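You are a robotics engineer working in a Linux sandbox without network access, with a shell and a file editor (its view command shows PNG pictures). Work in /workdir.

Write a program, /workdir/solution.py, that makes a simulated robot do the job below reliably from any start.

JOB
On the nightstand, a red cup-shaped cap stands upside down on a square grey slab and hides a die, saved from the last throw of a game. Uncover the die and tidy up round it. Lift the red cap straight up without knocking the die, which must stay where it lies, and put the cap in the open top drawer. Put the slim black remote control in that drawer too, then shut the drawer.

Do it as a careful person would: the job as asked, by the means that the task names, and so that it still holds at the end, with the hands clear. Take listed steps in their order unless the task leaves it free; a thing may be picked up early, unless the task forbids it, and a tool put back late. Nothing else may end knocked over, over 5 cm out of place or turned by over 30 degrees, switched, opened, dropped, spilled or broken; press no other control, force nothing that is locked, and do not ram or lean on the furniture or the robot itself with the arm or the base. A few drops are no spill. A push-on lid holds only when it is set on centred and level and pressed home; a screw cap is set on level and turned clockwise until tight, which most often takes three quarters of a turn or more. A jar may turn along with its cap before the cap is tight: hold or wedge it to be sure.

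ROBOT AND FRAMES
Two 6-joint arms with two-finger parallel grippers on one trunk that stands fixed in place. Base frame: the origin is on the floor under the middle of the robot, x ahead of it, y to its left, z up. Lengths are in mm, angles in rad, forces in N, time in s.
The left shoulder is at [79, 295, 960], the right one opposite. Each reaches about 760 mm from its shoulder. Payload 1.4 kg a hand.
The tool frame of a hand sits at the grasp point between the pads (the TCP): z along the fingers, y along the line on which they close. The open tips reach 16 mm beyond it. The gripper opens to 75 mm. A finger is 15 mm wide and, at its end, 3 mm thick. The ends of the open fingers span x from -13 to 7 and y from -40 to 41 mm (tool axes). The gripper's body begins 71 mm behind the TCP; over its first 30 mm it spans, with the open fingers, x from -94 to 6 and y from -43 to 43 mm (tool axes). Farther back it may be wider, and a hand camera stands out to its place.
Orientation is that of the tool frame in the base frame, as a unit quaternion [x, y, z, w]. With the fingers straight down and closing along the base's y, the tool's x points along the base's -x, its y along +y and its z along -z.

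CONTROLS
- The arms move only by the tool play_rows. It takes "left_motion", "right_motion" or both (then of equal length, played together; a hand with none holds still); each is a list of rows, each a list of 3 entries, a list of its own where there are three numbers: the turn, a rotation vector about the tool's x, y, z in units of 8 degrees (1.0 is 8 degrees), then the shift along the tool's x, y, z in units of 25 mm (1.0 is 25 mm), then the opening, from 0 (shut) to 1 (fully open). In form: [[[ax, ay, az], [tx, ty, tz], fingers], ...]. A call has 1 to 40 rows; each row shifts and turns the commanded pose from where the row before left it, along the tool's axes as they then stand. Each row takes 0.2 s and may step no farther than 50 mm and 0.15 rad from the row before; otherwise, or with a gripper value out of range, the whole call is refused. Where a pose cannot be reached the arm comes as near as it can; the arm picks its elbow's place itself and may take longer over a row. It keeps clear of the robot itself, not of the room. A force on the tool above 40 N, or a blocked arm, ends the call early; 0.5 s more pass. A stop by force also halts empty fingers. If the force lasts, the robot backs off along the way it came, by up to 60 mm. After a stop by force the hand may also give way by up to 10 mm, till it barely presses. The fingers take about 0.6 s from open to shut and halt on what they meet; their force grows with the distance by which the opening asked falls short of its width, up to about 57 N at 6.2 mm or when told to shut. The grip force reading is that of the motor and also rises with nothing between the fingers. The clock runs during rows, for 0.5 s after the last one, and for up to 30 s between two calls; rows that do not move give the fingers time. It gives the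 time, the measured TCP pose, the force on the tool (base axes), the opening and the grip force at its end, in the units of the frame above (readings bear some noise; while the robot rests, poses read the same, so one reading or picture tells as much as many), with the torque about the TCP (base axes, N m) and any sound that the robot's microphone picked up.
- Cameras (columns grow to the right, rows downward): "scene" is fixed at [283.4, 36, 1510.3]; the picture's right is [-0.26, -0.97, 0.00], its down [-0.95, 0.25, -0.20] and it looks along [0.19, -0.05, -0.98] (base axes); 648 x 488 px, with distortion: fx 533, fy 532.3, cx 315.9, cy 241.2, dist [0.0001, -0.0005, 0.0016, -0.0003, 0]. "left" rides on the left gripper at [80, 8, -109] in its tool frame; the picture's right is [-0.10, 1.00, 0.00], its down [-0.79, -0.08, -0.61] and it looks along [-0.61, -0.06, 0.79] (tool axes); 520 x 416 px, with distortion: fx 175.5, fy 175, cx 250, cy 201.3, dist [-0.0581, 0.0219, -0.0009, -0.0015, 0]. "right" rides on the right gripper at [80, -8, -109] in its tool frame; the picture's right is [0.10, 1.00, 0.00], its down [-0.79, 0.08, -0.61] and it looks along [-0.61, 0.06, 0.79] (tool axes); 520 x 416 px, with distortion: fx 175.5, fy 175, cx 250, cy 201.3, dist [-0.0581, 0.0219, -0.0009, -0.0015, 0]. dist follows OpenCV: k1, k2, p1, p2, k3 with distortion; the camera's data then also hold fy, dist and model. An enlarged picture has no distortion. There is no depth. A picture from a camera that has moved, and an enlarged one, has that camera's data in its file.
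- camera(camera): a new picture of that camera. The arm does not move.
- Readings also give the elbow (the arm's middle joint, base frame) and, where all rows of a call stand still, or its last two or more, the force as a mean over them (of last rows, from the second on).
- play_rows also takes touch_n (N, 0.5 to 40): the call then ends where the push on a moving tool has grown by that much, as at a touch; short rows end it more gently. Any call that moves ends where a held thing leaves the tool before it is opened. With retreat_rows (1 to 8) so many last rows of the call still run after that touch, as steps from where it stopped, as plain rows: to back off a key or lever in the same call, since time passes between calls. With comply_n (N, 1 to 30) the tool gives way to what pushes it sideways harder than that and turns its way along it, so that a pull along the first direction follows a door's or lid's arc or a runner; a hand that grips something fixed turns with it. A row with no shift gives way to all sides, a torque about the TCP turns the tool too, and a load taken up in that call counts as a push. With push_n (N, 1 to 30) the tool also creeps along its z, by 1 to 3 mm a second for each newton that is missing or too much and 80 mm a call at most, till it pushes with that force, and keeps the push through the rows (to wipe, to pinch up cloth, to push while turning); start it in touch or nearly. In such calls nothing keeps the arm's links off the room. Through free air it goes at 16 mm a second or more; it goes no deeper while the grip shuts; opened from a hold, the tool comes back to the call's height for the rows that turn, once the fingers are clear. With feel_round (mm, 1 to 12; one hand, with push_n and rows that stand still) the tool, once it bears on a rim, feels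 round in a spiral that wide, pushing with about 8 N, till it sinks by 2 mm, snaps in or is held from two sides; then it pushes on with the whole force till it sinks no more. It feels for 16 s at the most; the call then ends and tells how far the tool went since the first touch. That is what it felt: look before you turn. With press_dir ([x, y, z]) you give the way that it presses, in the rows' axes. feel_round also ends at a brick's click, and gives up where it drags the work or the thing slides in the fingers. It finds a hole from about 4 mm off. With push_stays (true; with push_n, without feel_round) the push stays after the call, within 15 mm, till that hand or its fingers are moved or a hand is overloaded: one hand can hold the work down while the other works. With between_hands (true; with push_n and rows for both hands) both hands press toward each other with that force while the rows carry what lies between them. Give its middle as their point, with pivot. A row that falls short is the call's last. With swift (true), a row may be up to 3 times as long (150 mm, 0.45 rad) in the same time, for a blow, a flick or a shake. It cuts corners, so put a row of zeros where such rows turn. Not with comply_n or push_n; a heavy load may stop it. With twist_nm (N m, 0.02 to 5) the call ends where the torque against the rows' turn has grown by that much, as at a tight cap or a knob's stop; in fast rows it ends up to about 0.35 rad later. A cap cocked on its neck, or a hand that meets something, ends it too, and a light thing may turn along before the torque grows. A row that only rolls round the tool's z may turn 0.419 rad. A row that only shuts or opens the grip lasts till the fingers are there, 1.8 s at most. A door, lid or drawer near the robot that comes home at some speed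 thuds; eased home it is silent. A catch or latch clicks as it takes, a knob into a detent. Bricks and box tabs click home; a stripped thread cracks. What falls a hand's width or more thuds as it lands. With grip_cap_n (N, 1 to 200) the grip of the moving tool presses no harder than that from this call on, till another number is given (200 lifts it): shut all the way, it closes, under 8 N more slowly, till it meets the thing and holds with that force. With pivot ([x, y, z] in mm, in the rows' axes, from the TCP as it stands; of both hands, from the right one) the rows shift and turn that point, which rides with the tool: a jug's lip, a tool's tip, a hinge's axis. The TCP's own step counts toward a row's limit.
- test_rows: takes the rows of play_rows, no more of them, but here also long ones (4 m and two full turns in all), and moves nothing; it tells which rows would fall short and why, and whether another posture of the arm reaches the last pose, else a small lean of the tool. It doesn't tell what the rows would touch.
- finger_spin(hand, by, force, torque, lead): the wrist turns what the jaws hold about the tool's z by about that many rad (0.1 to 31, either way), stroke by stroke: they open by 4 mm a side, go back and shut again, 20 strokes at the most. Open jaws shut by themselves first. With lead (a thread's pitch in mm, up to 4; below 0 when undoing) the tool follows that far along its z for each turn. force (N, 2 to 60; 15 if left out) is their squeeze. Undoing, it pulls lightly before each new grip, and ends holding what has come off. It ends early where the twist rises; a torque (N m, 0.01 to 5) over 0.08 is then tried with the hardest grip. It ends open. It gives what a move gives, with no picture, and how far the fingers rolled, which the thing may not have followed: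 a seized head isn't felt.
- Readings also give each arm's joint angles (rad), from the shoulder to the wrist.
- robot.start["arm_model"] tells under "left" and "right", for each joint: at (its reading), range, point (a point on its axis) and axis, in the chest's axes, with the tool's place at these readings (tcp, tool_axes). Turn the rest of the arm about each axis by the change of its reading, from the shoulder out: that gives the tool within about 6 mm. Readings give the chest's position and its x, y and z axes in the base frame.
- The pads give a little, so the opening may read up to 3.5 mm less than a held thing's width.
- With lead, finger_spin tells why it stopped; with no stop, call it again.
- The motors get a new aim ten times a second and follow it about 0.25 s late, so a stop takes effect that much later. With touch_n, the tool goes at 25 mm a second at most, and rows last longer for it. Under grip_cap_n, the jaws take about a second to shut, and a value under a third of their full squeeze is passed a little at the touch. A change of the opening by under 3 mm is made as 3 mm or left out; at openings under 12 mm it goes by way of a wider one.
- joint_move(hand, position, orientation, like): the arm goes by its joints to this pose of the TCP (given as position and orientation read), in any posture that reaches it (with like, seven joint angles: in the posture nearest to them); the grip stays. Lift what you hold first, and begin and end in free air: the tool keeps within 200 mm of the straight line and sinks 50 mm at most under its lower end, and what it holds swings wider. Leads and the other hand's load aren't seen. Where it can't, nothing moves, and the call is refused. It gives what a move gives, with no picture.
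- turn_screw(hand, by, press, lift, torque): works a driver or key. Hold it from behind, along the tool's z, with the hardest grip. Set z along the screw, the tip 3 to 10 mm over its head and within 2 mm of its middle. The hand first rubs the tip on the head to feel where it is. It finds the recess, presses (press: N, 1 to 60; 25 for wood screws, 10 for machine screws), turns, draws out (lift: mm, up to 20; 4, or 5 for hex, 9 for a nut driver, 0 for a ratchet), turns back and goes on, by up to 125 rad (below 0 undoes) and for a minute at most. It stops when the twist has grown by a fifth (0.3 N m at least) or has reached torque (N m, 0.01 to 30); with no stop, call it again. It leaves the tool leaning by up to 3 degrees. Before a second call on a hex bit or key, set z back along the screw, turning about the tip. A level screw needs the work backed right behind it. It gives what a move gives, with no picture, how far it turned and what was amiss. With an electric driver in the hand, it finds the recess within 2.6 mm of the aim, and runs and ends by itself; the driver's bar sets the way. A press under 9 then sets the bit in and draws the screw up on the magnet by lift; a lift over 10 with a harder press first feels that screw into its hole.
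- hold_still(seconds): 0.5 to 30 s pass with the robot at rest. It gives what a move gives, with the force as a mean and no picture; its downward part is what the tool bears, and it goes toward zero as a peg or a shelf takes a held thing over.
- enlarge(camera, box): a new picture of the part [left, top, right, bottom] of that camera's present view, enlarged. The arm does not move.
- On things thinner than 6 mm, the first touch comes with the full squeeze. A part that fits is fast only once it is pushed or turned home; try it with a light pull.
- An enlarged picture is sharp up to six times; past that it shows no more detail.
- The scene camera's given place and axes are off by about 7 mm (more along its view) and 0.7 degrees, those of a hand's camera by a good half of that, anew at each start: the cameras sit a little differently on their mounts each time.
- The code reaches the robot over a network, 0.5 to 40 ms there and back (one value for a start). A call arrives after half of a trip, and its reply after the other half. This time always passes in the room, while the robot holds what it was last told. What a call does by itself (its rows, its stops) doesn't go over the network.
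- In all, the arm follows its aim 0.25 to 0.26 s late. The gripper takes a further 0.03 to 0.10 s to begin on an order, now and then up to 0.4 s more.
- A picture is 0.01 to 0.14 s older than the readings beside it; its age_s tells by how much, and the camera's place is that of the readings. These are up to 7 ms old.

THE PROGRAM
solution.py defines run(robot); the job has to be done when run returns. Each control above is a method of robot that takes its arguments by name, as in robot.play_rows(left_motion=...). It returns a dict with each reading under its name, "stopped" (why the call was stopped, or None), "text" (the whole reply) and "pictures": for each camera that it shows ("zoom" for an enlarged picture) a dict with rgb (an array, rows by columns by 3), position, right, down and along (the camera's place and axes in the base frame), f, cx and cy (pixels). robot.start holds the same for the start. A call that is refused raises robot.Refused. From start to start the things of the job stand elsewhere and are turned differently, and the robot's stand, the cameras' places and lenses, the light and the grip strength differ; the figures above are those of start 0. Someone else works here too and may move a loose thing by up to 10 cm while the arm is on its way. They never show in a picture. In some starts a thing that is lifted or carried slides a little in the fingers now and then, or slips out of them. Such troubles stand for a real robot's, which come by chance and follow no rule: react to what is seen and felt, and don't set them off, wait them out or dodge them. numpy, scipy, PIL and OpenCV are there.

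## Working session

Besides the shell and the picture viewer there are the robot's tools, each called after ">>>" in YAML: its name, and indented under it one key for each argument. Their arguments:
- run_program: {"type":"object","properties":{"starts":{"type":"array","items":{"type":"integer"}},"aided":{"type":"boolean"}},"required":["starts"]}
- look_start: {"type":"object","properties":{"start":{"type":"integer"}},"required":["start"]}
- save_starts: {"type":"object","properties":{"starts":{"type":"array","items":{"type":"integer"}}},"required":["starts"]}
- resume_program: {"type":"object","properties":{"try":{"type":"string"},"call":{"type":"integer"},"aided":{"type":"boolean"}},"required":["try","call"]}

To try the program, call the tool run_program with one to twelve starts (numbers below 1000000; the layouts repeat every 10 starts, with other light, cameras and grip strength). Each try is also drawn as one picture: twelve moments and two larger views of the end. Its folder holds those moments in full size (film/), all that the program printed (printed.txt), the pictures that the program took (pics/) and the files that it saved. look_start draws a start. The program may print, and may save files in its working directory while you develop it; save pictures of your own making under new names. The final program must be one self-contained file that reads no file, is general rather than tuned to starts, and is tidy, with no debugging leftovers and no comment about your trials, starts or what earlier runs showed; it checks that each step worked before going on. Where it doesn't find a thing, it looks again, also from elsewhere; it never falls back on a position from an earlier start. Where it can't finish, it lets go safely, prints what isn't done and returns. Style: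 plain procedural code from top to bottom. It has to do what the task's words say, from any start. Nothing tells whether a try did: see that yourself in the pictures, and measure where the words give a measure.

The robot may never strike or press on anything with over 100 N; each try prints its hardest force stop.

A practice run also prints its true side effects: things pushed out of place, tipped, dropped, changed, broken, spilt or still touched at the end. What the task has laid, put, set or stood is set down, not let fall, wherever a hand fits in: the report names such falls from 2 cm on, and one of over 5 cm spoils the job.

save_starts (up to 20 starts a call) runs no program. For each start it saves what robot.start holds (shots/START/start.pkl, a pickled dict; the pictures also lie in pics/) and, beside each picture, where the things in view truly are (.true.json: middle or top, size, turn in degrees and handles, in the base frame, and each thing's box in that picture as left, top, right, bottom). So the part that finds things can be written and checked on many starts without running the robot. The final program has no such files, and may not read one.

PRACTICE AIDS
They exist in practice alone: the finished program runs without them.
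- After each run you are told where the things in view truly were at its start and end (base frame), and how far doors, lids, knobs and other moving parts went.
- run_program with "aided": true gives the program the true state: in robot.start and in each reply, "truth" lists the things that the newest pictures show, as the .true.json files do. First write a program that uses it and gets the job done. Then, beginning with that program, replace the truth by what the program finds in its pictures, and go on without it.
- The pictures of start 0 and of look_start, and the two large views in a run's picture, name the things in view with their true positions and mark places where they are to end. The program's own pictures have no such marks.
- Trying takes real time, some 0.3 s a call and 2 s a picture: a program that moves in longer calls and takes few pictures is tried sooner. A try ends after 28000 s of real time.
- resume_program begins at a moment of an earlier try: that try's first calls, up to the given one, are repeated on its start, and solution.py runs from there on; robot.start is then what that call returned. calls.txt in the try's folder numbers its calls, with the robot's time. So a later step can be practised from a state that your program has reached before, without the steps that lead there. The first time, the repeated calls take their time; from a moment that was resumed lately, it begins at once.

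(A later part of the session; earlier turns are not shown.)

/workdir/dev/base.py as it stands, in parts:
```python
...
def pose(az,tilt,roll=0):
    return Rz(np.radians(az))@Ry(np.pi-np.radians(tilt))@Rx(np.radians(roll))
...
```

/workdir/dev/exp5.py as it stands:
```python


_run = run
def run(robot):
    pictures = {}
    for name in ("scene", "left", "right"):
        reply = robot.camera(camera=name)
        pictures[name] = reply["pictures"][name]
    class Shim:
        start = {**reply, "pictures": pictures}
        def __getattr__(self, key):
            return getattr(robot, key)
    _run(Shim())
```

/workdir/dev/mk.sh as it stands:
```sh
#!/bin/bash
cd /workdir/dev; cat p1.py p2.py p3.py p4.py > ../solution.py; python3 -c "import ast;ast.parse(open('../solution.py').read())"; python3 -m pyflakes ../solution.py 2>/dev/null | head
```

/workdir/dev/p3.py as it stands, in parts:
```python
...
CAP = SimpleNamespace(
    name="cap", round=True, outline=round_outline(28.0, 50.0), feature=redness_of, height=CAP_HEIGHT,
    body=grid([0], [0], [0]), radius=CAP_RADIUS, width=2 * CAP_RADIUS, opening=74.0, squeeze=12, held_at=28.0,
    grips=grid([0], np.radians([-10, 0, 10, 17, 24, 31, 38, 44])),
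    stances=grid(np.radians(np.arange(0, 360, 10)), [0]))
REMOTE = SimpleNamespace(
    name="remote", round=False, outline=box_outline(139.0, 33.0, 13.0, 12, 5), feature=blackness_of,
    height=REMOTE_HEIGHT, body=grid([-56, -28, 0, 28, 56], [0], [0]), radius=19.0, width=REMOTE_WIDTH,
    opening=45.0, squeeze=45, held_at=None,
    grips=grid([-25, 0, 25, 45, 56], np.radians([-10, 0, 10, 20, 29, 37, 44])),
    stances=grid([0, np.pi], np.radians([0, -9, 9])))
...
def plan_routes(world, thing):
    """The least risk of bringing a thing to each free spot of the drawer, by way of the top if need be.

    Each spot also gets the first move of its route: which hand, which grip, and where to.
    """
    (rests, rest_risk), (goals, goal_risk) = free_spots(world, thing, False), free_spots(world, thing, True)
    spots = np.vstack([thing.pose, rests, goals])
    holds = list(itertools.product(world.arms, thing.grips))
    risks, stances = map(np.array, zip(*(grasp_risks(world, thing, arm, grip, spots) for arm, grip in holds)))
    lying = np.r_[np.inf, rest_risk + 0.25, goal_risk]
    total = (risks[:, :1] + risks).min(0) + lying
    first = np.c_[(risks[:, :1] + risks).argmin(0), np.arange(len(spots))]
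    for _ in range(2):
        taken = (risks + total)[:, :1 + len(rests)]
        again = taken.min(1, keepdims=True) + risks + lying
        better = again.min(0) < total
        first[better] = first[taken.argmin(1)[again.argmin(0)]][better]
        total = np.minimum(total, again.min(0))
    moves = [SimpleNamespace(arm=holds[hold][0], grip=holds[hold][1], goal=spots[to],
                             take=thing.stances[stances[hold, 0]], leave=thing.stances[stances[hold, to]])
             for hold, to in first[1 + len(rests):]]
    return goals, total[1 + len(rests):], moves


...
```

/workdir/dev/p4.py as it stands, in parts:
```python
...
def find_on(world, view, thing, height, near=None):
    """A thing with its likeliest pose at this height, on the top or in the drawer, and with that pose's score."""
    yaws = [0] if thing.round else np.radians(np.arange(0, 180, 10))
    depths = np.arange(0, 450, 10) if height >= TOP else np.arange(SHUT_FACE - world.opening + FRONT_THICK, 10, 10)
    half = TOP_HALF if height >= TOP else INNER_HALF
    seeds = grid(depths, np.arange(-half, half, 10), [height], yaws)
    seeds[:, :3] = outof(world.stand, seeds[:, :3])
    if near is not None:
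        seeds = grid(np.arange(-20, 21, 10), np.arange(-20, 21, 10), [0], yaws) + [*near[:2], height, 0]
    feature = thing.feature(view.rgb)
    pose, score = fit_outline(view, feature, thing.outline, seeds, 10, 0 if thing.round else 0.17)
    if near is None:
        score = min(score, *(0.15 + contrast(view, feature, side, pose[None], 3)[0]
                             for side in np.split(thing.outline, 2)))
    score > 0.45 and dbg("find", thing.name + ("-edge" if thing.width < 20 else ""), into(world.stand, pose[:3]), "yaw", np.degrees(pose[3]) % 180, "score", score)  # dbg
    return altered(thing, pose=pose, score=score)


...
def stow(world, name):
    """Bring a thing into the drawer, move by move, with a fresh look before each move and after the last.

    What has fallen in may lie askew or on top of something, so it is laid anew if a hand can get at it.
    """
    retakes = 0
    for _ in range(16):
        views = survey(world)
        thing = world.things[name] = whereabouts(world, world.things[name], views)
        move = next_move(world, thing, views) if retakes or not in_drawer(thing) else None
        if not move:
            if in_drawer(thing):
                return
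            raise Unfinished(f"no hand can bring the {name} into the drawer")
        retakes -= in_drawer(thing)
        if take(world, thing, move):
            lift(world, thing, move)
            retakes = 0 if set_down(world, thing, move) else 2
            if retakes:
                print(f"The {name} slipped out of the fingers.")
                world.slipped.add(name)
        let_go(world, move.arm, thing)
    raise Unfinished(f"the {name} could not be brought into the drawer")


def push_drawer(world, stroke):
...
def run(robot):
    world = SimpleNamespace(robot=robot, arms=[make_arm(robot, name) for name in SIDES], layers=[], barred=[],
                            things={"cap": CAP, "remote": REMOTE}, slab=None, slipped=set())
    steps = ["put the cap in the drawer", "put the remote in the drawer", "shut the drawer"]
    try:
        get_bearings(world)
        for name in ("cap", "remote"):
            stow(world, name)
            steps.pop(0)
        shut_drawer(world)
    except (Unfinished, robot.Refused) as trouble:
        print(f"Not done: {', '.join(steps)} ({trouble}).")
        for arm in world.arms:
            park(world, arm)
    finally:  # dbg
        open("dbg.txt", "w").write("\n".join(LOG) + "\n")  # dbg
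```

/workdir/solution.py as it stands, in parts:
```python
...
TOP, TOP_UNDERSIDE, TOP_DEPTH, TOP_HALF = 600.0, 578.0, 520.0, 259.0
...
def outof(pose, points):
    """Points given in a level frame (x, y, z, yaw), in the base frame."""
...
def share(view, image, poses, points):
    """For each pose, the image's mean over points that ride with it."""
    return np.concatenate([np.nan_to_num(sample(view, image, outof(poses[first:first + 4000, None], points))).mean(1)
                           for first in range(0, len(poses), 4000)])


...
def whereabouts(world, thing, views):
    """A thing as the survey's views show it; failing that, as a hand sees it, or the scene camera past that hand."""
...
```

>>> resume_program:
  try: "016_start14"
  call: 898

```text
start 14: the program crashed; ended at 1415 s after 3 calls; force stops 0; side effects: remote was dropped, not set down; television remote was let fall 6 cm into its place; picture: runs/023_start14/film.png
truly, at the start (base frame, mm): lid middle [610.0, 140.0, 644.0], turned 90.0 degrees; top nightstand drawer compartment top [404.0, -37.0, 437.0], turned -90.0 degrees; television remote middle [638.0, 38.0, 607.0], turned -70.0 degrees; top nightstand drawer middle [405.0, -37.0, 469.0], slid to 270.0 (shut 0.0, open 330.0); plaster model base middle [610.0, 140.0, 609.0], turned 90.0 degrees; remote quieter button middle [601.0, 24.0, 616.0], slid to -0.0 (shut 0.0, open 2.0); handheld console power button middle [651.0, -51.0, 620.0], slid to -0.0 (shut 0.0, open 2.0); remote louder button middle [623.0, 32.0, 616.0], slid to -0.0 (shut 0.0, open 2.0); handheld console middle [671.0, -126.0, 611.0], turned 92.0 degrees; oat bar middle [406.0, -134.0, 445.0], turned -84.0 degrees; oat bar middle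 [324.0, -130.0, 445.0], turned -91.0 degrees; remote source button middle [645.0, 40.0, 616.0], slid to -0.0 (shut 0.0, open 2.0); handheld console right thumb stick middle [689.0, -50.0, 623.0], turned to -0.0 degrees (shut 0.0, open 20.0); oat bar middle [482.0, -127.0, 445.0], turned -87.0 degrees; handheld console left thumb stick middle [694.0, -202.0, 623.0], turned to -0.0 degrees (shut 0.0, open 20.0); remote power button middle [666.0, 48.0, 616.0], slid to -0.0 (shut 0.0, open 2.0)
truly, at the end (base frame, mm): lid middle [610.0, 140.0, 644.0], turned 90.0 degrees; top nightstand drawer compartment top [404.0, -37.0, 437.0], turned -90.0 degrees; television remote middle [540.0, -99.0, 617.0], turned 160.0 degrees; top nightstand drawer middle [405.0, -37.0, 469.0], slid to 270.0 (shut 0.0, open 330.0); remote quieter button middle [519.0, -132.0, 617.0], slid to -0.0 (shut 0.0, open 2.0); remote louder button middle [527.0, -111.0, 617.0], slid to -0.0 (shut 0.0, open 2.0); remote source button middle [535.0, -89.0, 617.0], slid to -0.0 (shut 0.0, open 2.0); remote power button middle [543.0, -68.0, 617.0], slid to -0.0 (shut 0.0, open 2.0); handheld console middle [671.0, -126.0, 611.0], turned 92.0 degrees; handheld console power button middle [651.0, -51.0, 620.0], slid to -0.0 (shut 0.0, open 2.0); handheld console left thumb stick middle [694.0, -202.0, 623.0], turned to -0.0 degrees (shut 0.0, open 20.0); handheld console left stick base middle [694.0, -202.0, 618.0], turned to 0.0 degrees (shut 0.0, open 20.0); handheld console right thumb stick middle [689.0, -50.0, 623.0], turned to -0.0 degrees (shut 0.0, open 20.0); oat bar middle [482.0, -127.0, 445.0], turned -87.0 degrees; oat bar middle [406.0, -134.0, 445.0], turned -84.0 degrees; plaster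 model base middle [610.0, 140.0, 609.0], turned 90.0 degrees
truly, parts that move: top nightstand drawer slides from 0 (shut) to 330 (open) mm: 270 at the start, 270 to 270 on the way, 270 at the end; remote quieter button slides from 0 (shut) to 2 (open) mm: -0 at the start, -0 to -0 on the way, -0 at the end; handheld console power button slides from 0 (shut) to 2 (open) mm: -0 at the start, -0 to -0 on the way, -0 at the end; remote louder button slides from 0 (shut) to 2 (open) mm: -0 at the start, -0 to -0 on the way, -0 at the end; remote source button slides from 0 (shut) to 2 (open) mm: -0 at the start, -0 to -0 on the way, -0 at the end; handheld console right thumb stick turns from 0 (shut) to 20 (open) degrees: -0 at the start, -0 to -0 on the way, -0 at the end; handheld console left thumb stick turns from 0 (shut) to 20 (open) degrees: -0 at the start, -0 to -0 on the way, -0 at the end; remote power button slides from 0 (shut) to 2 (open) mm: -0 at the start, -0 to -0 on the way, -0 at the end
Traceback (most recent call last):
  File "solution.py", line 1235, in run
    _run(Shim())
    ~~~~^^^^^^^^
  File "solution.py", line 1208, in run
    world = SimpleNamespace(robot=robot, arms=[make_arm(robot, name) for name in SIDES], layers=[], barred=[],
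                                               ~~~~~~~~^^^^^^^^^^^^^
  File "solution.py", line 666, in make_arm
    take_readings(arm, robot.start)
    ~~~~~~~~~~~~~^^^^^^^^^^^^^^^^^^
  File "solution.py", line 654, in take_readings
    a = np.delete(reply[arm.name + "_joint angles"], 2)
                  ~~~~~^^^^^^^^^^^^^^^^^^^^^^^^^^^^
KeyError: 'left_joint angles'
```

```bash
cd /workdir && sed -i 's/start = {\*\*reply, "pictures": pictures}/start = {**robot.start, "pictures": pictures}/' dev/exp5.py; cat dev/p[1-4].py dev/exp5.py | sed 's/slipped=set())/slipped={"remote"})/' > solution.py; tail -6 solution.py
```

```text
        pictures[name] = reply["pictures"][name]
    class Shim:
        start = {**robot.start, "pictures": pictures}
        def __getattr__(self, key):
            return getattr(robot, key)
    _run(Shim())
```

>>> resume_program:
  try: "016_start14"
  call: 898

```text
start 14: the program ran to its end; ended at 2003 s after 248 calls; force stops 0; side effects: remote was dropped, not set down; television remote was let fall 6 cm into its place; picture: runs/024_start14/film.png
truly, at the start (base frame, mm): lid middle [610.0, 140.0, 644.0], turned 90.0 degrees; top nightstand drawer compartment top [404.0, -37.0, 437.0], turned -90.0 degrees; television remote middle [638.0, 38.0, 607.0], turned -70.0 degrees; top nightstand drawer middle [405.0, -37.0, 469.0], slid to 270.0 (shut 0.0, open 330.0); plaster model base middle [610.0, 140.0, 609.0], turned 90.0 degrees; remote quieter button middle [601.0, 24.0, 616.0], slid to -0.0 (shut 0.0, open 2.0); handheld console power button middle [651.0, -51.0, 620.0], slid to -0.0 (shut 0.0, open 2.0); remote louder button middle [623.0, 32.0, 616.0], slid to -0.0 (shut 0.0, open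 2.0); handheld console middle [671.0, -126.0, 611.0], turned 92.0 degrees; oat bar middle [406.0, -134.0, 445.0], turned -84.0 degrees; oat bar middle [324.0, -130.0, 445.0], turned -91.0 degrees; remote source button middle [645.0, 40.0, 616.0], slid to -0.0 (shut 0.0, open 2.0); handheld console right thumb stick middle [689.0, -50.0, 623.0], turned to -0.0 degrees (shut 0.0, open 20.0); oat bar middle [482.0, -127.0, 445.0], turned -87.0 degrees; handheld console left thumb stick middle [694.0, -202.0, 623.0], turned to -0.0 degrees (shut 0.0, open 20.0); remote power button middle [666.0, 48.0, 616.0], slid to -0.0 (shut 0.0, open 2.0)
truly, at the end (base frame, mm): lid middle [398.0, -18.0, 463.0], turned 60.0 degrees; top nightstand drawer compartment top [404.0, -37.0, 437.0], turned -90.0 degrees; television remote middle [540.0, -99.0, 617.0], turned 160.0 degrees; top nightstand drawer middle [405.0, -37.0, 469.0], slid to 270.0 (shut 0.0, open 330.0); die middle [610.0, 140.0, 626.0], turned 90.0 degrees; remote quieter button middle [519.0, -132.0, 617.0], slid to -0.0 (shut 0.0, open 2.0); remote louder button middle [527.0, -111.0, 617.0], slid to -0.0 (shut 0.0, open 2.0); remote source button middle [535.0, -89.0, 617.0], slid to -0.0 (shut 0.0, open 2.0); remote power button middle [543.0, -68.0, 617.0], slid to -0.0 (shut 0.0, open 2.0)
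truly, parts that move: top nightstand drawer slides from 0 (shut) to 330 (open) mm: 270 at the start, 270 to 270 on the way, 270 at the end; remote quieter button slides from 0 (shut) to 2 (open) mm: -0 at the start, -0 to -0 on the way, -0 at the end; handheld console power button slides from 0 (shut) to 2 (open) mm: -0 at the start, -0 to -0 on the way, -0 at the end; remote louder button slides from 0 (shut) to 2 (open) mm: -0 at the start, -0 to -0 on the way, -0 at the end; remote source button slides from 0 (shut) to 2 (open) mm: -0 at the start, -0 to -0 on the way, -0 at the end; handheld console right thumb stick turns from 0 (shut) to 20 (open) degrees: -0 at the start, -0 to -0 on the way, -0 at the end; handheld console left thumb stick turns from 0 (shut) to 20 (open) degrees: -0 at the start, -0 to -0 on the way, -0 at the end; remote power button slides from 0 (shut) to 2 (open) mm: -0 at the start, -0 to -0 on the way, -0 at the end
Not done: put the remote in the drawer, shut the drawer (the remote could not be brought into the drawer).
```

```bash
cd /workdir && grep -nE "^(plan|find|gripped|MISS|CUT|SOUND|PUT|   moved|   uvz|look)" runs/024_start14/dbg.txt | cut -c1-150 | sed -n 12,60p; ls runs/024_start14/pics | sed -n 30,70p | grep png | tr '\n' ' '
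```

```text
28:look left (62, 65) surprise [-2.7, 1.5, -2.0] [-0.2, -0.0, -0.0] shift [-17.0, 0.4, 2.4] offs [0.1, -0.1, 0.3, -0.7, -1.8, 0.5]
29:find cap [138.6, 177.1, 618.0] yaw 0.00 score 0.97
30:   moved by [0.5, -0.4] 0.00
31:look left (48, 52) surprise [0.1, -0.1, 0.8] [0.0, 0.0, 0.0] shift [-16.4, 0.4, 3.9] offs [0.1, -0.1, 0.3, -0.8, -1.9, 0.5]
32:find cap [139.5, 176.4, 618.0] yaw 0.00 score 0.96
33:   moved by [0.9, -0.7] 0.00
36:gripped 54.00 [-1.6, 0.4, -3.2]
45:look left (36, 39) surprise [0.8, 2.9, -1.4] [0.5, -0.4, -0.2] shift [-13.5, 3.7, 1.9] offs [-0.4, -0.4, 0.6, -0.6, -2.5, 0.6]
56:find cap [-73.7, 17.8, 437.0] yaw 0.00 score 0.88
59:find remote [65.6, -60.8, 600.0] yaw 70.07 score 0.51
60:find remote-edge [68.7, -63.0, 600.0] yaw 69.80 score 0.77
61:plan remote risk 0.91 right d -60.00 tilt 37.00 final [-143.0, 68.0, 437.0]
62:   uvz [68.7, -63.0, 600.0] head 69.80 roll 0.00 reach 34.10 room 42.48
63:   uvz [-143.0, 68.0, 437.0] head 75.05 roll 0.00 reach 46.15 room 28.44
65:look right (95, 100) surprise [-1.1, 0.4, 0.1] [-0.1, 0.2, 0.0] shift [-16.2, 0.9, -0.2] offs [0.3, -0.1, 0.1, -2.0, 0.8, 0.3]
69:find remote [65.1, -60.6, 600.0] yaw 69.18 score 0.48
70:find remote-edge [68.6, -63.2, 600.0] yaw 69.68 score 0.78
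71:plan remote risk 0.91 right d -60.00 tilt 37.00 final [-143.0, 68.0, 437.0]
72:   uvz [68.6, -63.2, 600.0] head 69.68 roll 0.00 reach 34.50 room 42.48
73:   uvz [-143.0, 68.0, 437.0] head 75.05 roll 0.00 reach 45.56 room 28.44
75:look right (98, 101) surprise [0.1, -0.5, -0.3] [-0.0, -0.1, -0.1] shift [-16.3, 0.9, -0.5] offs [0.3, -0.1, 0.0, -2.0, 0.8, 0.3]
79:find remote [65.5, -60.7, 600.0] yaw 70.07 score 0.49
80:find remote-edge [68.7, -63.2, 600.0] yaw 69.68 score 0.78
81:plan remote risk 0.91 right d -60.00 tilt 37.00 final [-143.0, 68.0, 437.0]
82:   uvz [68.7, -63.2, 600.0] head 69.68 roll 0.00 reach 34.33 room 42.48
83:   uvz [-143.0, 68.0, 437.0] head 75.05 roll 0.00 reach 45.70 room 28.44
85:look right (97, 107) surprise [-0.5, -0.0, -0.5] [-0.1, 0.1, -0.0] shift [-16.2, 0.8, -0.5] offs [0.3, -0.1, 0.1, -2.0, 0.8, 0.3]
89:find remote [65.7, -61.0, 600.0] yaw 69.93 score 0.50
90:find remote-edge [68.6, -63.0, 600.0] yaw 69.81 score 0.78
91:plan remote risk 0.91 right d -60.00 tilt 37.00 final [-143.0, 68.0, 437.0]
92:   uvz [68.6, -63.0, 600.0] head 69.81 roll 0.00 reach 34.44 room 42.48
93:   uvz [-143.0, 68.0, 437.0] head 75.05 roll 0.00 reach 45.77 room 28.44
95:look right (96, 102) surprise [0.3, 0.2, 0.5] [0.0, -0.1, -0.0] shift [-16.2, 1.0, -0.5] offs [0.3, -0.1, 0.0, -2.0, 0.8, 0.3]
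99:find remote [65.3, -60.7, 600.0] yaw 70.18 score 0.49
100:find remote-edge [68.6, -62.8, 600.0] yaw 69.91 score 0.78
101:plan remote risk 0.91 right d -60.00 tilt 37.00 final [-143.0, 68.0, 437.0]
102:   uvz [68.6, -62.8, 600.0] head 69.91 roll 0.00 reach 34.37 room 42.48
103:   uvz [-143.0, 68.0, 437.0] head 75.05 roll 0.00 reach 45.74 room 28.44
105:look right (99, 105) surprise [0.2, -0.2, 0.1] [0.1, -0.0, 0.0] shift [-16.1, 0.8, -0.5] offs [0.3, -0.1, 0.0, -2.0, 0.8, 0.3]
109:find remote [65.6, -61.0, 600.0] yaw 69.96 score 0.50
110:find remote-edge [68.5, -63.2, 600.0] yaw 69.72 score 0.78
111:plan remote risk 0.91 right d -60.00 tilt 37.00 final [-143.0, 68.0, 437.0]
112:   uvz [68.5, -63.2, 600.0] head 69.72 roll 0.00 reach 34.73 room 42.48
113:   uvz [-143.0, 68.0, 437.0] head 75.05 roll 0.00 reach 45.71 room 28.44
115:look right (97, 102) surprise [-0.2, 0.2, 0.1] [-0.0, -0.0, 0.1] shift [-16.0, 0.8, -0.3] offs [0.3, -0.1, 0.0, -2.0, 0.8, 0.2]
119:find remote [65.4, -60.9, 600.0] yaw 70.10 score 0.49
120:find remote-edge [68.7, -63.0, 600.0] yaw 69.89 score 0.78
121:plan remote risk 0.91 right d -60.00 tilt 37.00 final [-143.0, 68.0, 437.0]
122:   uvz [68.7, -63.0, 600.0] head 69.89 roll 0.00 reach 34.42 room 42.48
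1070_right.png 1077_zoom.png 1078_zoom.png 1082_right.png 1089_zoom.png 1090_zoom.png 1093_right.png 1100_zoom.png 1101_zoom.png 1104_right.png 1111_zoom.png 1112_zoom.png 1115_right.png 1123_zoom.png 1124_zoom.png 1127_right.png 1134_zoom.png 1135_zoom.png 1138_right.png 1145_zoom.png 1146_zoom.png 
```

```bash
cd /workdir && python3 - <<'EOF'
import cv2,numpy as np
a=cv2.imread('runs/024_start14/pics/1082_right.png'); print(a.shape)
b=cv2.imread('runs/024_start14/pics/1077_zoom.png')
a=cv2.resize(a,None,fx=2,fy=2,interpolation=cv2.INTER_CUBIC); b=cv2.resize(b,None,fx=a.shape[0]/b.shape[0],fy=a.shape[0]/b.shape[0])
cv2.imwrite('dev/a.png',np.hstack([a,b[:a.shape[0]]]))
EOF
```

```text
(416, 520, 3)
```

View /workdir/dev/a.png

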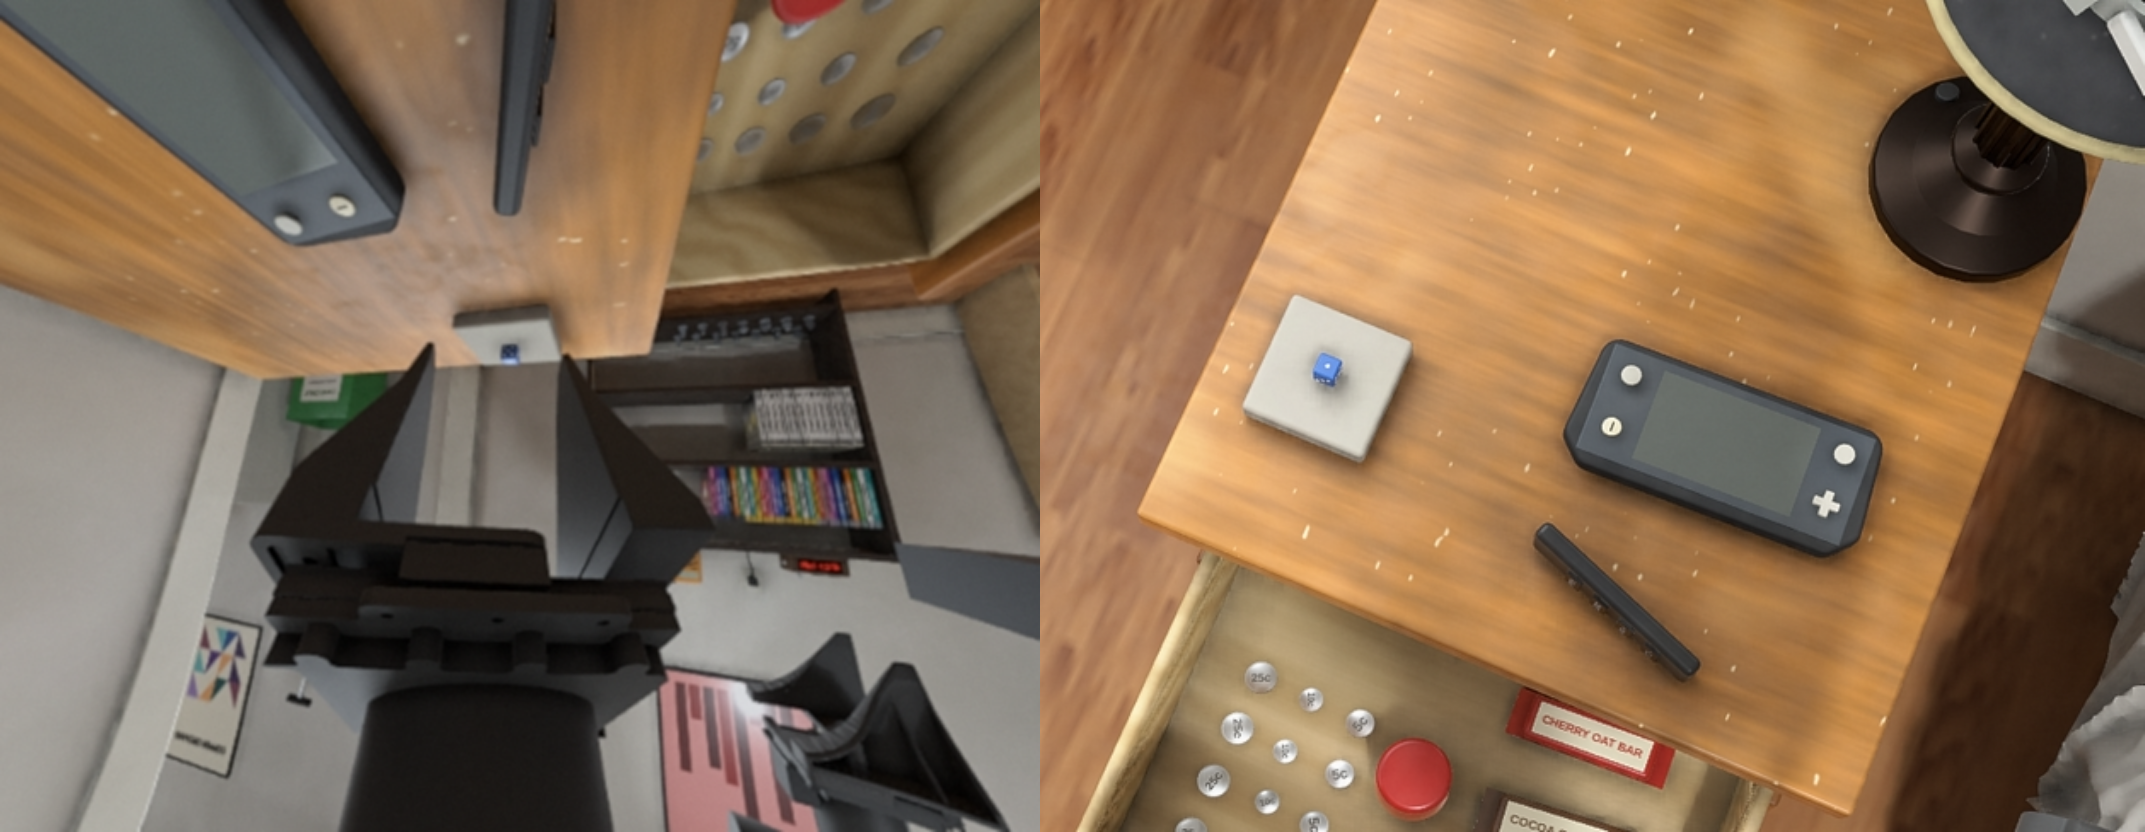

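```bash
cd /workdir && python3 - <<'EOF'
p='dev/p4.py'; s=open(p).read()
old='''                             for side in np.split(thing.outline, 2)))
'''
new='''                             for side in np.split(thing.outline, 2)))
    else:
        score /= max(share(view, np.ones_like(feature), pose[None], thing.outline[:, [0, 1, 5]])[0], 0.4)
'''
assert old in s; s=s.replace(old,new)
old='''    """A thing with its likeliest pose at this height, on the top or in the drawer, and with that pose's score."""
'''
new='''    """A thing with its likeliest pose at this height, on the top or in the drawer, and with that pose's score.

    Both halves of its outline have to show, unless it is sought near a known pose: then only the part in view counts.
    """
'''
assert old in s; s=s.replace(old,new)
old='''                world.slipped.add(name)
        let_go'''
new='''                world.slipped.add(name)
            world.misses = []
        else:
            world.misses.append((move.arm.name, *move.grip))
        let_go'''
assert old in s; s=s.replace(old,new)
old='''layers=[], barred=[],
                            things={"cap": CAP, "remote": REMOTE}, slab=None, slipped=set())'''
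new='''layers=[], barred=[],
                            misses=[], things={"cap": CAP, "remote": REMOTE}, slab=None, slipped=set())'''
assert old in s; s=s.replace(old,new)
open(p,'w').write(s)
p='dev/p3.py'; s=open(p).read()
old='''    lying = np.r_[np.inf, rest_risk + 0.25, goal_risk]
'''
new='''    risks[:, 0] += [0.3 * world.misses.count((arm.name, *grip)) for arm, grip in holds]
    lying = np.r_[np.inf, rest_risk + 0.25, goal_risk]
'''
assert old in s; s=s.replace(old,new)
old='''    Each spot also gets the first move of its route: which hand, which grip, and where to.
'''
new='''    Each spot also gets the first move of its route: which hand, which grip, and where to. A grip that has
    just missed the thing counts as riskier.
'''
assert old in s; s=s.replace(old,new)
open(p,'w').write(s)
EOF
grep -n "barred" dev/t10.py; cat dev/p[1-4].py dev/exp5.py | sed 's/slipped=set())/slipped={"remote"})/' > solution.py; python3 -m pyflakes solution.py
```

```text
6:    w=SimpleNamespace(stand=st,opening=270,barred=[],layers=[],scene=v,slipped=set(),arms=[SimpleNamespace(name=n,side=k,offsets=np.zeros(6),shift=np.zeros(3),parked_boxes=[]) for n,k in SIDES.items()])
python3.13: No module named pyflakes
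```

>>> resume_program:
  try: "016_start14"
  call: 898

```text
start 14: the program ran to its end; ended at 1760 s after 186 calls; force stops 0; side effects: none; picture: runs/025_start14/film.png
truly, at the start (base frame, mm): lid middle [610.0, 140.0, 644.0], turned 90.0 degrees; top nightstand drawer compartment top [404.0, -37.0, 437.0], turned -90.0 degrees; television remote middle [638.0, 38.0, 607.0], turned -70.0 degrees; top nightstand drawer middle [405.0, -37.0, 469.0], slid to 270.0 (shut 0.0, open 330.0); plaster model base middle [610.0, 140.0, 609.0], turned 90.0 degrees; remote quieter button middle [601.0, 24.0, 616.0], slid to -0.0 (shut 0.0, open 2.0); handheld console power button middle [651.0, -51.0, 620.0], slid to -0.0 (shut 0.0, open 2.0); remote louder button middle [623.0, 32.0, 616.0], slid to -0.0 (shut 0.0, open 2.0); handheld console middle [671.0, -126.0, 611.0], turned 92.0 degrees; oat bar middle [406.0, -134.0, 445.0], turned -84.0 degrees; oat bar middle [324.0, -130.0, 445.0], turned -91.0 degrees; remote source button middle [645.0, 40.0, 616.0], slid to -0.0 (shut 0.0, open 2.0); handheld console right thumb stick middle [689.0, -50.0, 623.0], turned to -0.0 degrees (shut 0.0, open 20.0); oat bar middle [482.0, -127.0, 445.0], turned -87.0 degrees; handheld console left thumb stick middle [694.0, -202.0, 623.0], turned to -0.0 degrees (shut 0.0, open 20.0); remote power button middle [666.0, 48.0, 616.0], slid to -0.0 (shut 0.0, open 2.0)
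truly, at the end (base frame, mm): lid middle [668.0, -17.0, 463.0], turned 59.0 degrees; television remote middle [606.0, 33.0, 456.0], turned -157.0 degrees; top nightstand drawer middle [675.0, -37.0, 469.0], slid to 0.0 (shut 0.0, open 330.0); die middle [610.0, 140.0, 626.0], turned 90.0 degrees
truly, parts that move: top nightstand drawer slides from 0 (shut) to 330 (open) mm: 270 at the start, 0 to 270 on the way, 0 at the end; remote quieter button slides from 0 (shut) to 2 (open) mm: -0 at the start, -0 to -0 on the way, -0 at the end; handheld console power button slides from 0 (shut) to 2 (open) mm: -0 at the start, -0 to -0 on the way, -0 at the end; remote louder button slides from 0 (shut) to 2 (open) mm: -0 at the start, -0 to -0 on the way, -0 at the end; remote source button slides from 0 (shut) to 2 (open) mm: -0 at the start, -0 to -0 on the way, -0 at the end; handheld console right thumb stick turns from 0 (shut) to 20 (open) degrees: -0 at the start, -0 to -0 on the way, -0 at the end; handheld console left thumb stick turns from 0 (shut) to 20 (open) degrees: -0 at the start, -0 to -0 on the way, -0 at the end; remote power button slides from 0 (shut) to 2 (open) mm: -0 at the start, -0 to -0 on the way, -0 at the end
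```

```bash
cd /workdir && sed -i 's/barred=\[\],/barred=[],misses=[],/' dev/t10.py; grep -nE "CUT|SOUND|gripped|^plan|^find" runs/013_start14/dbg.txt | cut -c1-140 | tail -14; awk '{printf "%s ", $0; if (NR%5==0) print ""}' runs/013_start14/calls.txt | tail -18 | cut -c1-200
```

```text
68:find remote [166.6, 75.3, 600.0] yaw 20.77 score 0.78
73:find remote [167.5, 73.8, 600.0] yaw 20.70 score 0.78
75:gripped 33.50 [2.6, 0.4, -0.9]
79:CUT 159.20 stopped in row 5 (right hand): the held thing left the tool; the commanded pose is now the measured one 
83:find remote [160.7, 71.5, 600.0] yaw 20.49 score 0.87
84:plan remote risk 1.19 right d 56.00 tilt 37.00 final [-151.0, 68.0, 437.0]
89:find remote [160.0, 71.7, 600.0] yaw 20.49 score 0.76
92:find remote [160.3, 71.8, 600.0] yaw 20.00 score 0.76
97:find remote [160.5, 73.4, 600.0] yaw 20.07 score 0.80
99:gripped 33.50 [3.7, 0.4, -0.7]
105:SOUND 217.40 heard: click
106:CUT 217.40 stopped in row 26 (right hand): the held thing left the tool; the commanded pose is now the measured one 
111:find remote [-169.6, 112.2, 437.0] yaw 97.86 score 0.59
142:SOUND 348.40 heard: thud
101 191.5 s camera 102 193.2 s play_rows 103 194.5 s play_rows 104 195.8 s play_rows 105 195.8 s camera 
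106 197.3 s play_rows 107 198.4 s play_rows 108 199.3 s play_rows 109 200.2 s play_rows 110 201.3 s play_rows 
111 202.2 s play_rows 112 202.2 s camera 113 204.8 s play_rows 114 205.8 s play_rows 115 206.9 s play_rows 
116 208.2 s play_rows 117 209.9 s play_rows 118 211.4 s play_rows 119 217.4 s play_rows 120 219.5 s play_rows 
121 220.6 s play_rows 122 221.9 s play_rows 123 223.3 s play_rows 124 231.5 s play_rows 125 232.2 s joint_move 
126 232.2 s enlarge 127 232.2 s enlarge 128 241.7 s play_rows 129 242.6 s play_rows 130 243.9 s play_rows 
131 245.2 s play_rows 132 247.2 s play_rows 133 248.9 s play_rows 134 249.8 s play_rows 135 251.5 s play_rows 
136 253.2 s play_rows 137 254.9 s play_rows 138 256.6 s play_rows 139 258.3 s play_rows 140 259.6 s play_rows 
141 261.1 s play_rows 142 262.4 s play_rows 143 263.7 s play_rows 144 272.2 s play_rows 145 274.3 s play_rows 
146 275.0 s joint_move 147 275.0 s enlarge 148 283.8 s play_rows 149 287.3 s play_rows 150 288.8 s play_rows 
151 290.3 s play_rows 152 291.8 s play_rows 153 293.8 s play_rows 154 295.7 s play_rows 155 297.6 s play_rows 
156 299.5 s play_rows 157 300.4 s play_rows 158 301.9 s play_rows 159 303.6 s play_rows 160 305.6 s play_rows 
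161 307.6 s play_rows 162 316.2 s play_rows 163 319.9 s play_rows 164 320.6 s joint_move 165 320.6 s enlarge 
166 329.3 s play_rows 167 334.0 s play_rows 168 335.6 s play_rows 169 337.1 s play_rows 170 338.6 s play_rows 
171 340.3 s play_rows 172 342.0 s play_rows 173 342.9 s play_rows 174 343.8 s play_rows 175 344.7 s play_rows 
176 345.6 s play_rows 177 346.6 s play_rows 178 347.5 s play_rows 179 348.4 s play_rows 180 349.3 s play_rows 
181 350.2 s play_rows 182 351.7 s play_rows 183 353.4 s play_rows 184 355.4 s play_rows 185 357.1 s play_rows 
186 358.8 s play_rows 187 367.3 s play_rows 188 371.6 s play_rows 189 372.3 s joint_move 190 372.3 s enlarge 
```

```bash
cd /workdir && cat > dev/mk5.sh <<'EOF'
#!/bin/bash
cd /workdir
cat dev/p[1-4].py dev/exp5.py | sed -e 's/slipped=set())/slipped={"remote"})/' -e 's/^    retakes = 0$/    retakes = 2 * (name == "remote")/' -e 's/pose=whereabouts(world, CAP, views).pose)/pose=np.r_[outof(world.stand, [140, 178, TOP]), world.stand[3]])/' > solution.py
EOF
chmod +x dev/mk5.sh; dev/mk5.sh; grep -nE "retakes = 2|140, 178|slipped=" solution.py
```

```text
1122:    retakes = 2 * (name == "remote")
1214:    world.slab = altered(SLAB, pose=np.r_[outof(world.stand, [140, 178, TOP]), world.stand[3]])
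1219:                            misses=[], things={"cap": CAP, "remote": REMOTE}, slab=None, slipped={"remote"})
```

>>> resume_program:
  try: "013_start14"
  call: 125

```text
start 14: the program ran to its end; ended at 499 s after 142 calls; force stops 0; side effects: none; picture: runs/026_start14/film.png
truly, at the start (base frame, mm): lid middle [610.0, 140.0, 644.0], turned 90.0 degrees; top nightstand drawer compartment top [404.0, -37.0, 437.0], turned -90.0 degrees; television remote middle [638.0, 38.0, 607.0], turned -70.0 degrees; top nightstand drawer middle [405.0, -37.0, 469.0], slid to 270.0 (shut 0.0, open 330.0); plaster model base middle [610.0, 140.0, 609.0], turned 90.0 degrees; remote quieter button middle [601.0, 24.0, 616.0], slid to -0.0 (shut 0.0, open 2.0); handheld console power button middle [651.0, -51.0, 620.0], slid to -0.0 (shut 0.0, open 2.0); remote louder button middle [623.0, 32.0, 616.0], slid to -0.0 (shut 0.0, open 2.0); handheld console middle [671.0, -126.0, 611.0], turned 92.0 degrees; oat bar middle [406.0, -134.0, 445.0], turned -84.0 degrees; oat bar middle [324.0, -130.0, 445.0], turned -91.0 degrees; remote source button middle [645.0, 40.0, 616.0], slid to -0.0 (shut 0.0, open 2.0); handheld console right thumb stick middle [689.0, -50.0, 623.0], turned to -0.0 degrees (shut 0.0, open 20.0); oat bar middle [482.0, -127.0, 445.0], turned -87.0 degrees; handheld console left thumb stick middle [694.0, -202.0, 623.0], turned to -0.0 degrees (shut 0.0, open 20.0); remote power button middle [666.0, 48.0, 616.0], slid to -0.0 (shut 0.0, open 2.0)
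truly, at the end (base frame, mm): lid middle [633.0, -45.0, 463.0], turned 68.0 degrees; television remote middle [590.0, 16.0, 448.0], turned -25.0 degrees; top nightstand drawer middle [675.0, -37.0, 469.0], slid to 0.0 (shut 0.0, open 330.0); die middle [610.0, 140.0, 626.0], turned 90.0 degrees
truly, parts that move: top nightstand drawer slides from 0 (shut) to 330 (open) mm: 270 at the start, 0 to 270.1 on the way, 0 at the end; remote quieter button slides from 0 (shut) to 2 (open) mm: -0 at the start, -0 to -0 on the way, -0 at the end; handheld console power button slides from 0 (shut) to 2 (open) mm: -0 at the start, -0 to -0 on the way, -0 at the end; remote louder button slides from 0 (shut) to 2 (open) mm: -0 at the start, -0 to -0 on the way, -0 at the end; remote source button slides from 0 (shut) to 2 (open) mm: -0 at the start, -0 to -0 on the way, -0 at the end; handheld console right thumb stick turns from 0 (shut) to 20 (open) degrees: -0 at the start, -0 to -0 on the way, -0 at the end; handheld console left thumb stick turns from 0 (shut) to 20 (open) degrees: -0 at the start, -0 to -0 on the way, -0 at the end; remote power button slides from 0 (shut) to 2 (open) mm: -0 at the start, -0 to -0 on the way, -0 at the end
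```

```bash
cd /workdir && cut -c1-150 runs/026_start14/dbg.txt | grep -vE "^travel|push left|^mount|^parking|^slab" | sed -n 1,70p; ls runs/026_start14/pics | grep png | tr '\n' ' '
```

```text
stand [462.6, -32.2] 0.10 0.62 opening 270.00
stand [462.6, -32.2] 0.10 0.62 opening 270.00
survey opening 271.00
look left (186, 199) surprise [-10.1, 4.2, 5.1] [1.6, -1.6, 0.0] shift [-14.0, 1.5, 2.9] offs [-0.2, -0.2, -0.0, -0.3, -2.1, 0.3]
look right (197, 221) surprise [-8.5, 5.3, 1.1] [0.6, -2.3, -0.1] shift [-16.4, -0.1, -1.7] offs [0.3, -0.2, -0.1, -2.0, 0.7, 0.2]
survey opening 271.00
find cap [-109.2, -9.8, 437.0] yaw 0.00 score 0.89
survey opening 271.00
find remote [-169.6, 112.6, 437.0] yaw 97.97 score 0.60
plan remote risk 1.45 left d -25.00 tilt 0.00 final [-151.0, 60.0, 437.0]
   uvz [-169.6, 112.6, 437.0] head 277.97 roll 9.00 reach 42.16 room 11.72
   uvz [-151.0, 60.0, 437.0] head 60.10 roll 0.00 reach 54.36 room 20.80
look left (81, 88) surprise [2.9, 1.2, -0.3] [-0.1, -0.4, 0.2] shift [-11.7, 4.0, 2.1] offs [-0.4, -0.3, -0.1, -0.4, -2.3, -0.1]
find remote [-167.9, 112.7, 437.0] yaw 98.24 score 0.60
   moved by [1.7, 0.0] 0.28
look left no match
find remote [-169.7, 111.4, 437.0] yaw 99.06 score 0.70
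   moved by [-1.7, -1.2] 0.82
   lower [1.0, -0.9, 4.6] held 3.22 F [-2.3, 3.3, 6.4]
   lower [1.5, -1.5, 4.9] held 7.51 F [-0.9, 2.5, 8.6]
lead at grip [-2.1, 17.6, 5.3, -23.8, 10.5, -3.7]
gripped 34.60 [1.4, -1.5, 4.4]
   lift [0.4, 0.6, 1.4] 34.60
   lift [-1.7, 0.8, 7.9] 34.80
   lift [-3.3, 1.8, 14.7] 34.80
   lift [0.5, -1.6, 30.4] 34.80
look left (73, 81) surprise [-3.8, -3.6, 0.2] [0.3, 0.1, -0.1] shift [-15.3, -3.3, 3.3] offs [0.1, -0.2, 0.1, -0.4, -2.5, 0.5]
settle [0.5, 1.5, -0.1] lead [1.7, -16.3, 4.9, -6.5, 3.8, -3.0]
   lower [-1.1, -1.2, 7.3] held 0.00 F [1.9, 0.0, -2.0]
   lower [-1.0, 1.1, 2.6] held 0.00 F [-2.2, 0.5, 3.3]
SOUND 334.60 heard: click
   lower [-1.1, -1.7, 1.5] held 2.86 F [-2.0, 2.5, 6.4]
   lower [-0.1, -0.5, 1.0] held 6.41 F [-3.3, 2.3, 9.2]
   lower [-1.2, -1.2, 1.1] held 10.49 F [-4.3, 2.9, 13.4]
survey opening 271.00
find remote [-156.2, 58.2, 437.0] yaw 59.92 score 0.76
stroke right 44.00 from 271.00 to 99.84 uvz [44.0, 2.0, 551.0] z [0.0, 0.0, -10.0] room 24.68
opening felt 100.32 seen 105.00
stroke left 0.00 from 105.00 to 26.25 uvz [8.8, 93.0, 488.1] z [5.7, -0.0, -8.2] room 25.95
opening felt 26.81 seen 29.00
stroke right 0.00 from 26.81 to 0.00 uvz [6.7, -138.0, 456.3] z [7.1, -0.0, -7.1] room 27.42
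SOUND 474.80 heard: thud
opening felt 0.00 seen 31.00
152_scene.png 153_left.png 154_right.png 159_scene.png 160_zoom.png 161_zoom.png 163_zoom.png 164_left.png 169_zoom.png 170_right.png 174_zoom.png 175_zoom.png 176_zoom.png 177_zoom.png 180_left.png 191_left.png 198_left.png 211_left.png 236_zoom.png 237_zoom.png 258_zoom.png 278_zoom.png 306_zoom.png 
```

```bash
cd /workdir && dev/mk.sh; mkdir -p dev/v14 && cp dev/p[1-4].py dev/v14/; tail -5 solution.py; cat dev/brief.py
```

```text
        print(f"Not done: {', '.join(steps)} ({trouble}).")
        for arm in world.arms:
            park(world, arm)
    finally:  # dbg
        open("dbg.txt", "w").write("\n".join(LOG) + "\n")  # dbg
import sys,re,numpy as np
for d in sys.argv[1:]:
    L=open(d+'/dbg.txt').read().split('\n'); s=''
    for i,l in enumerate(L[:-1]):
        w=l.split()
        if l.startswith('plan'): s+='\n  %s %s d%s t%s r%s'%(w[1][:3],w[4][0],w[6][:-3],w[8][:-3],w[3])
        if l.startswith('stroke'): s+='\n  stroke %s %s %s>%s'%(w[1][0],w[2][:-3],w[4][:-3],w[6][:-3])
        if l.startswith('opening felt'): s+=' felt %s seen %s'%(w[2],w[4])
        if l.startswith('gripped'): s+=' g%s %s'%(w[1],''.join(w[2:]))
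        if l.startswith('lead at'): s+=' lead%d'%np.abs(eval(l[13:])).max()
        if l.startswith(('CUT','MISS','PUT')): s+=' <'+l[:70]+'>'
        if 'no match' in l: s+=' nomatch'
        if l.startswith('SOUND'): s+=' '+w[-1]
        if l.startswith('travel') and float(w[-1])<12: s+=' room'+w[-1]
        if l.startswith('find') and (float(w[-1])<0.65 or 'edge' in l): s+=' find(%s %s)'%(w[1],w[-1])
        if l.startswith('   lift') and not L[i+1].startswith('   lift'):
            j=i; m=0
            while L[j].startswith('   lift'): m=max(m,np.hypot(*eval(L[j][8:L[j].index(']')+1])[:2])); j-=1
            s+=' side%.1f'%m
        if l.startswith('   lower') and not L[i+1].startswith('   lower'): s+=' low%s'%l.split(']')[0].split()[-1]
    print(d[5:],s)
```

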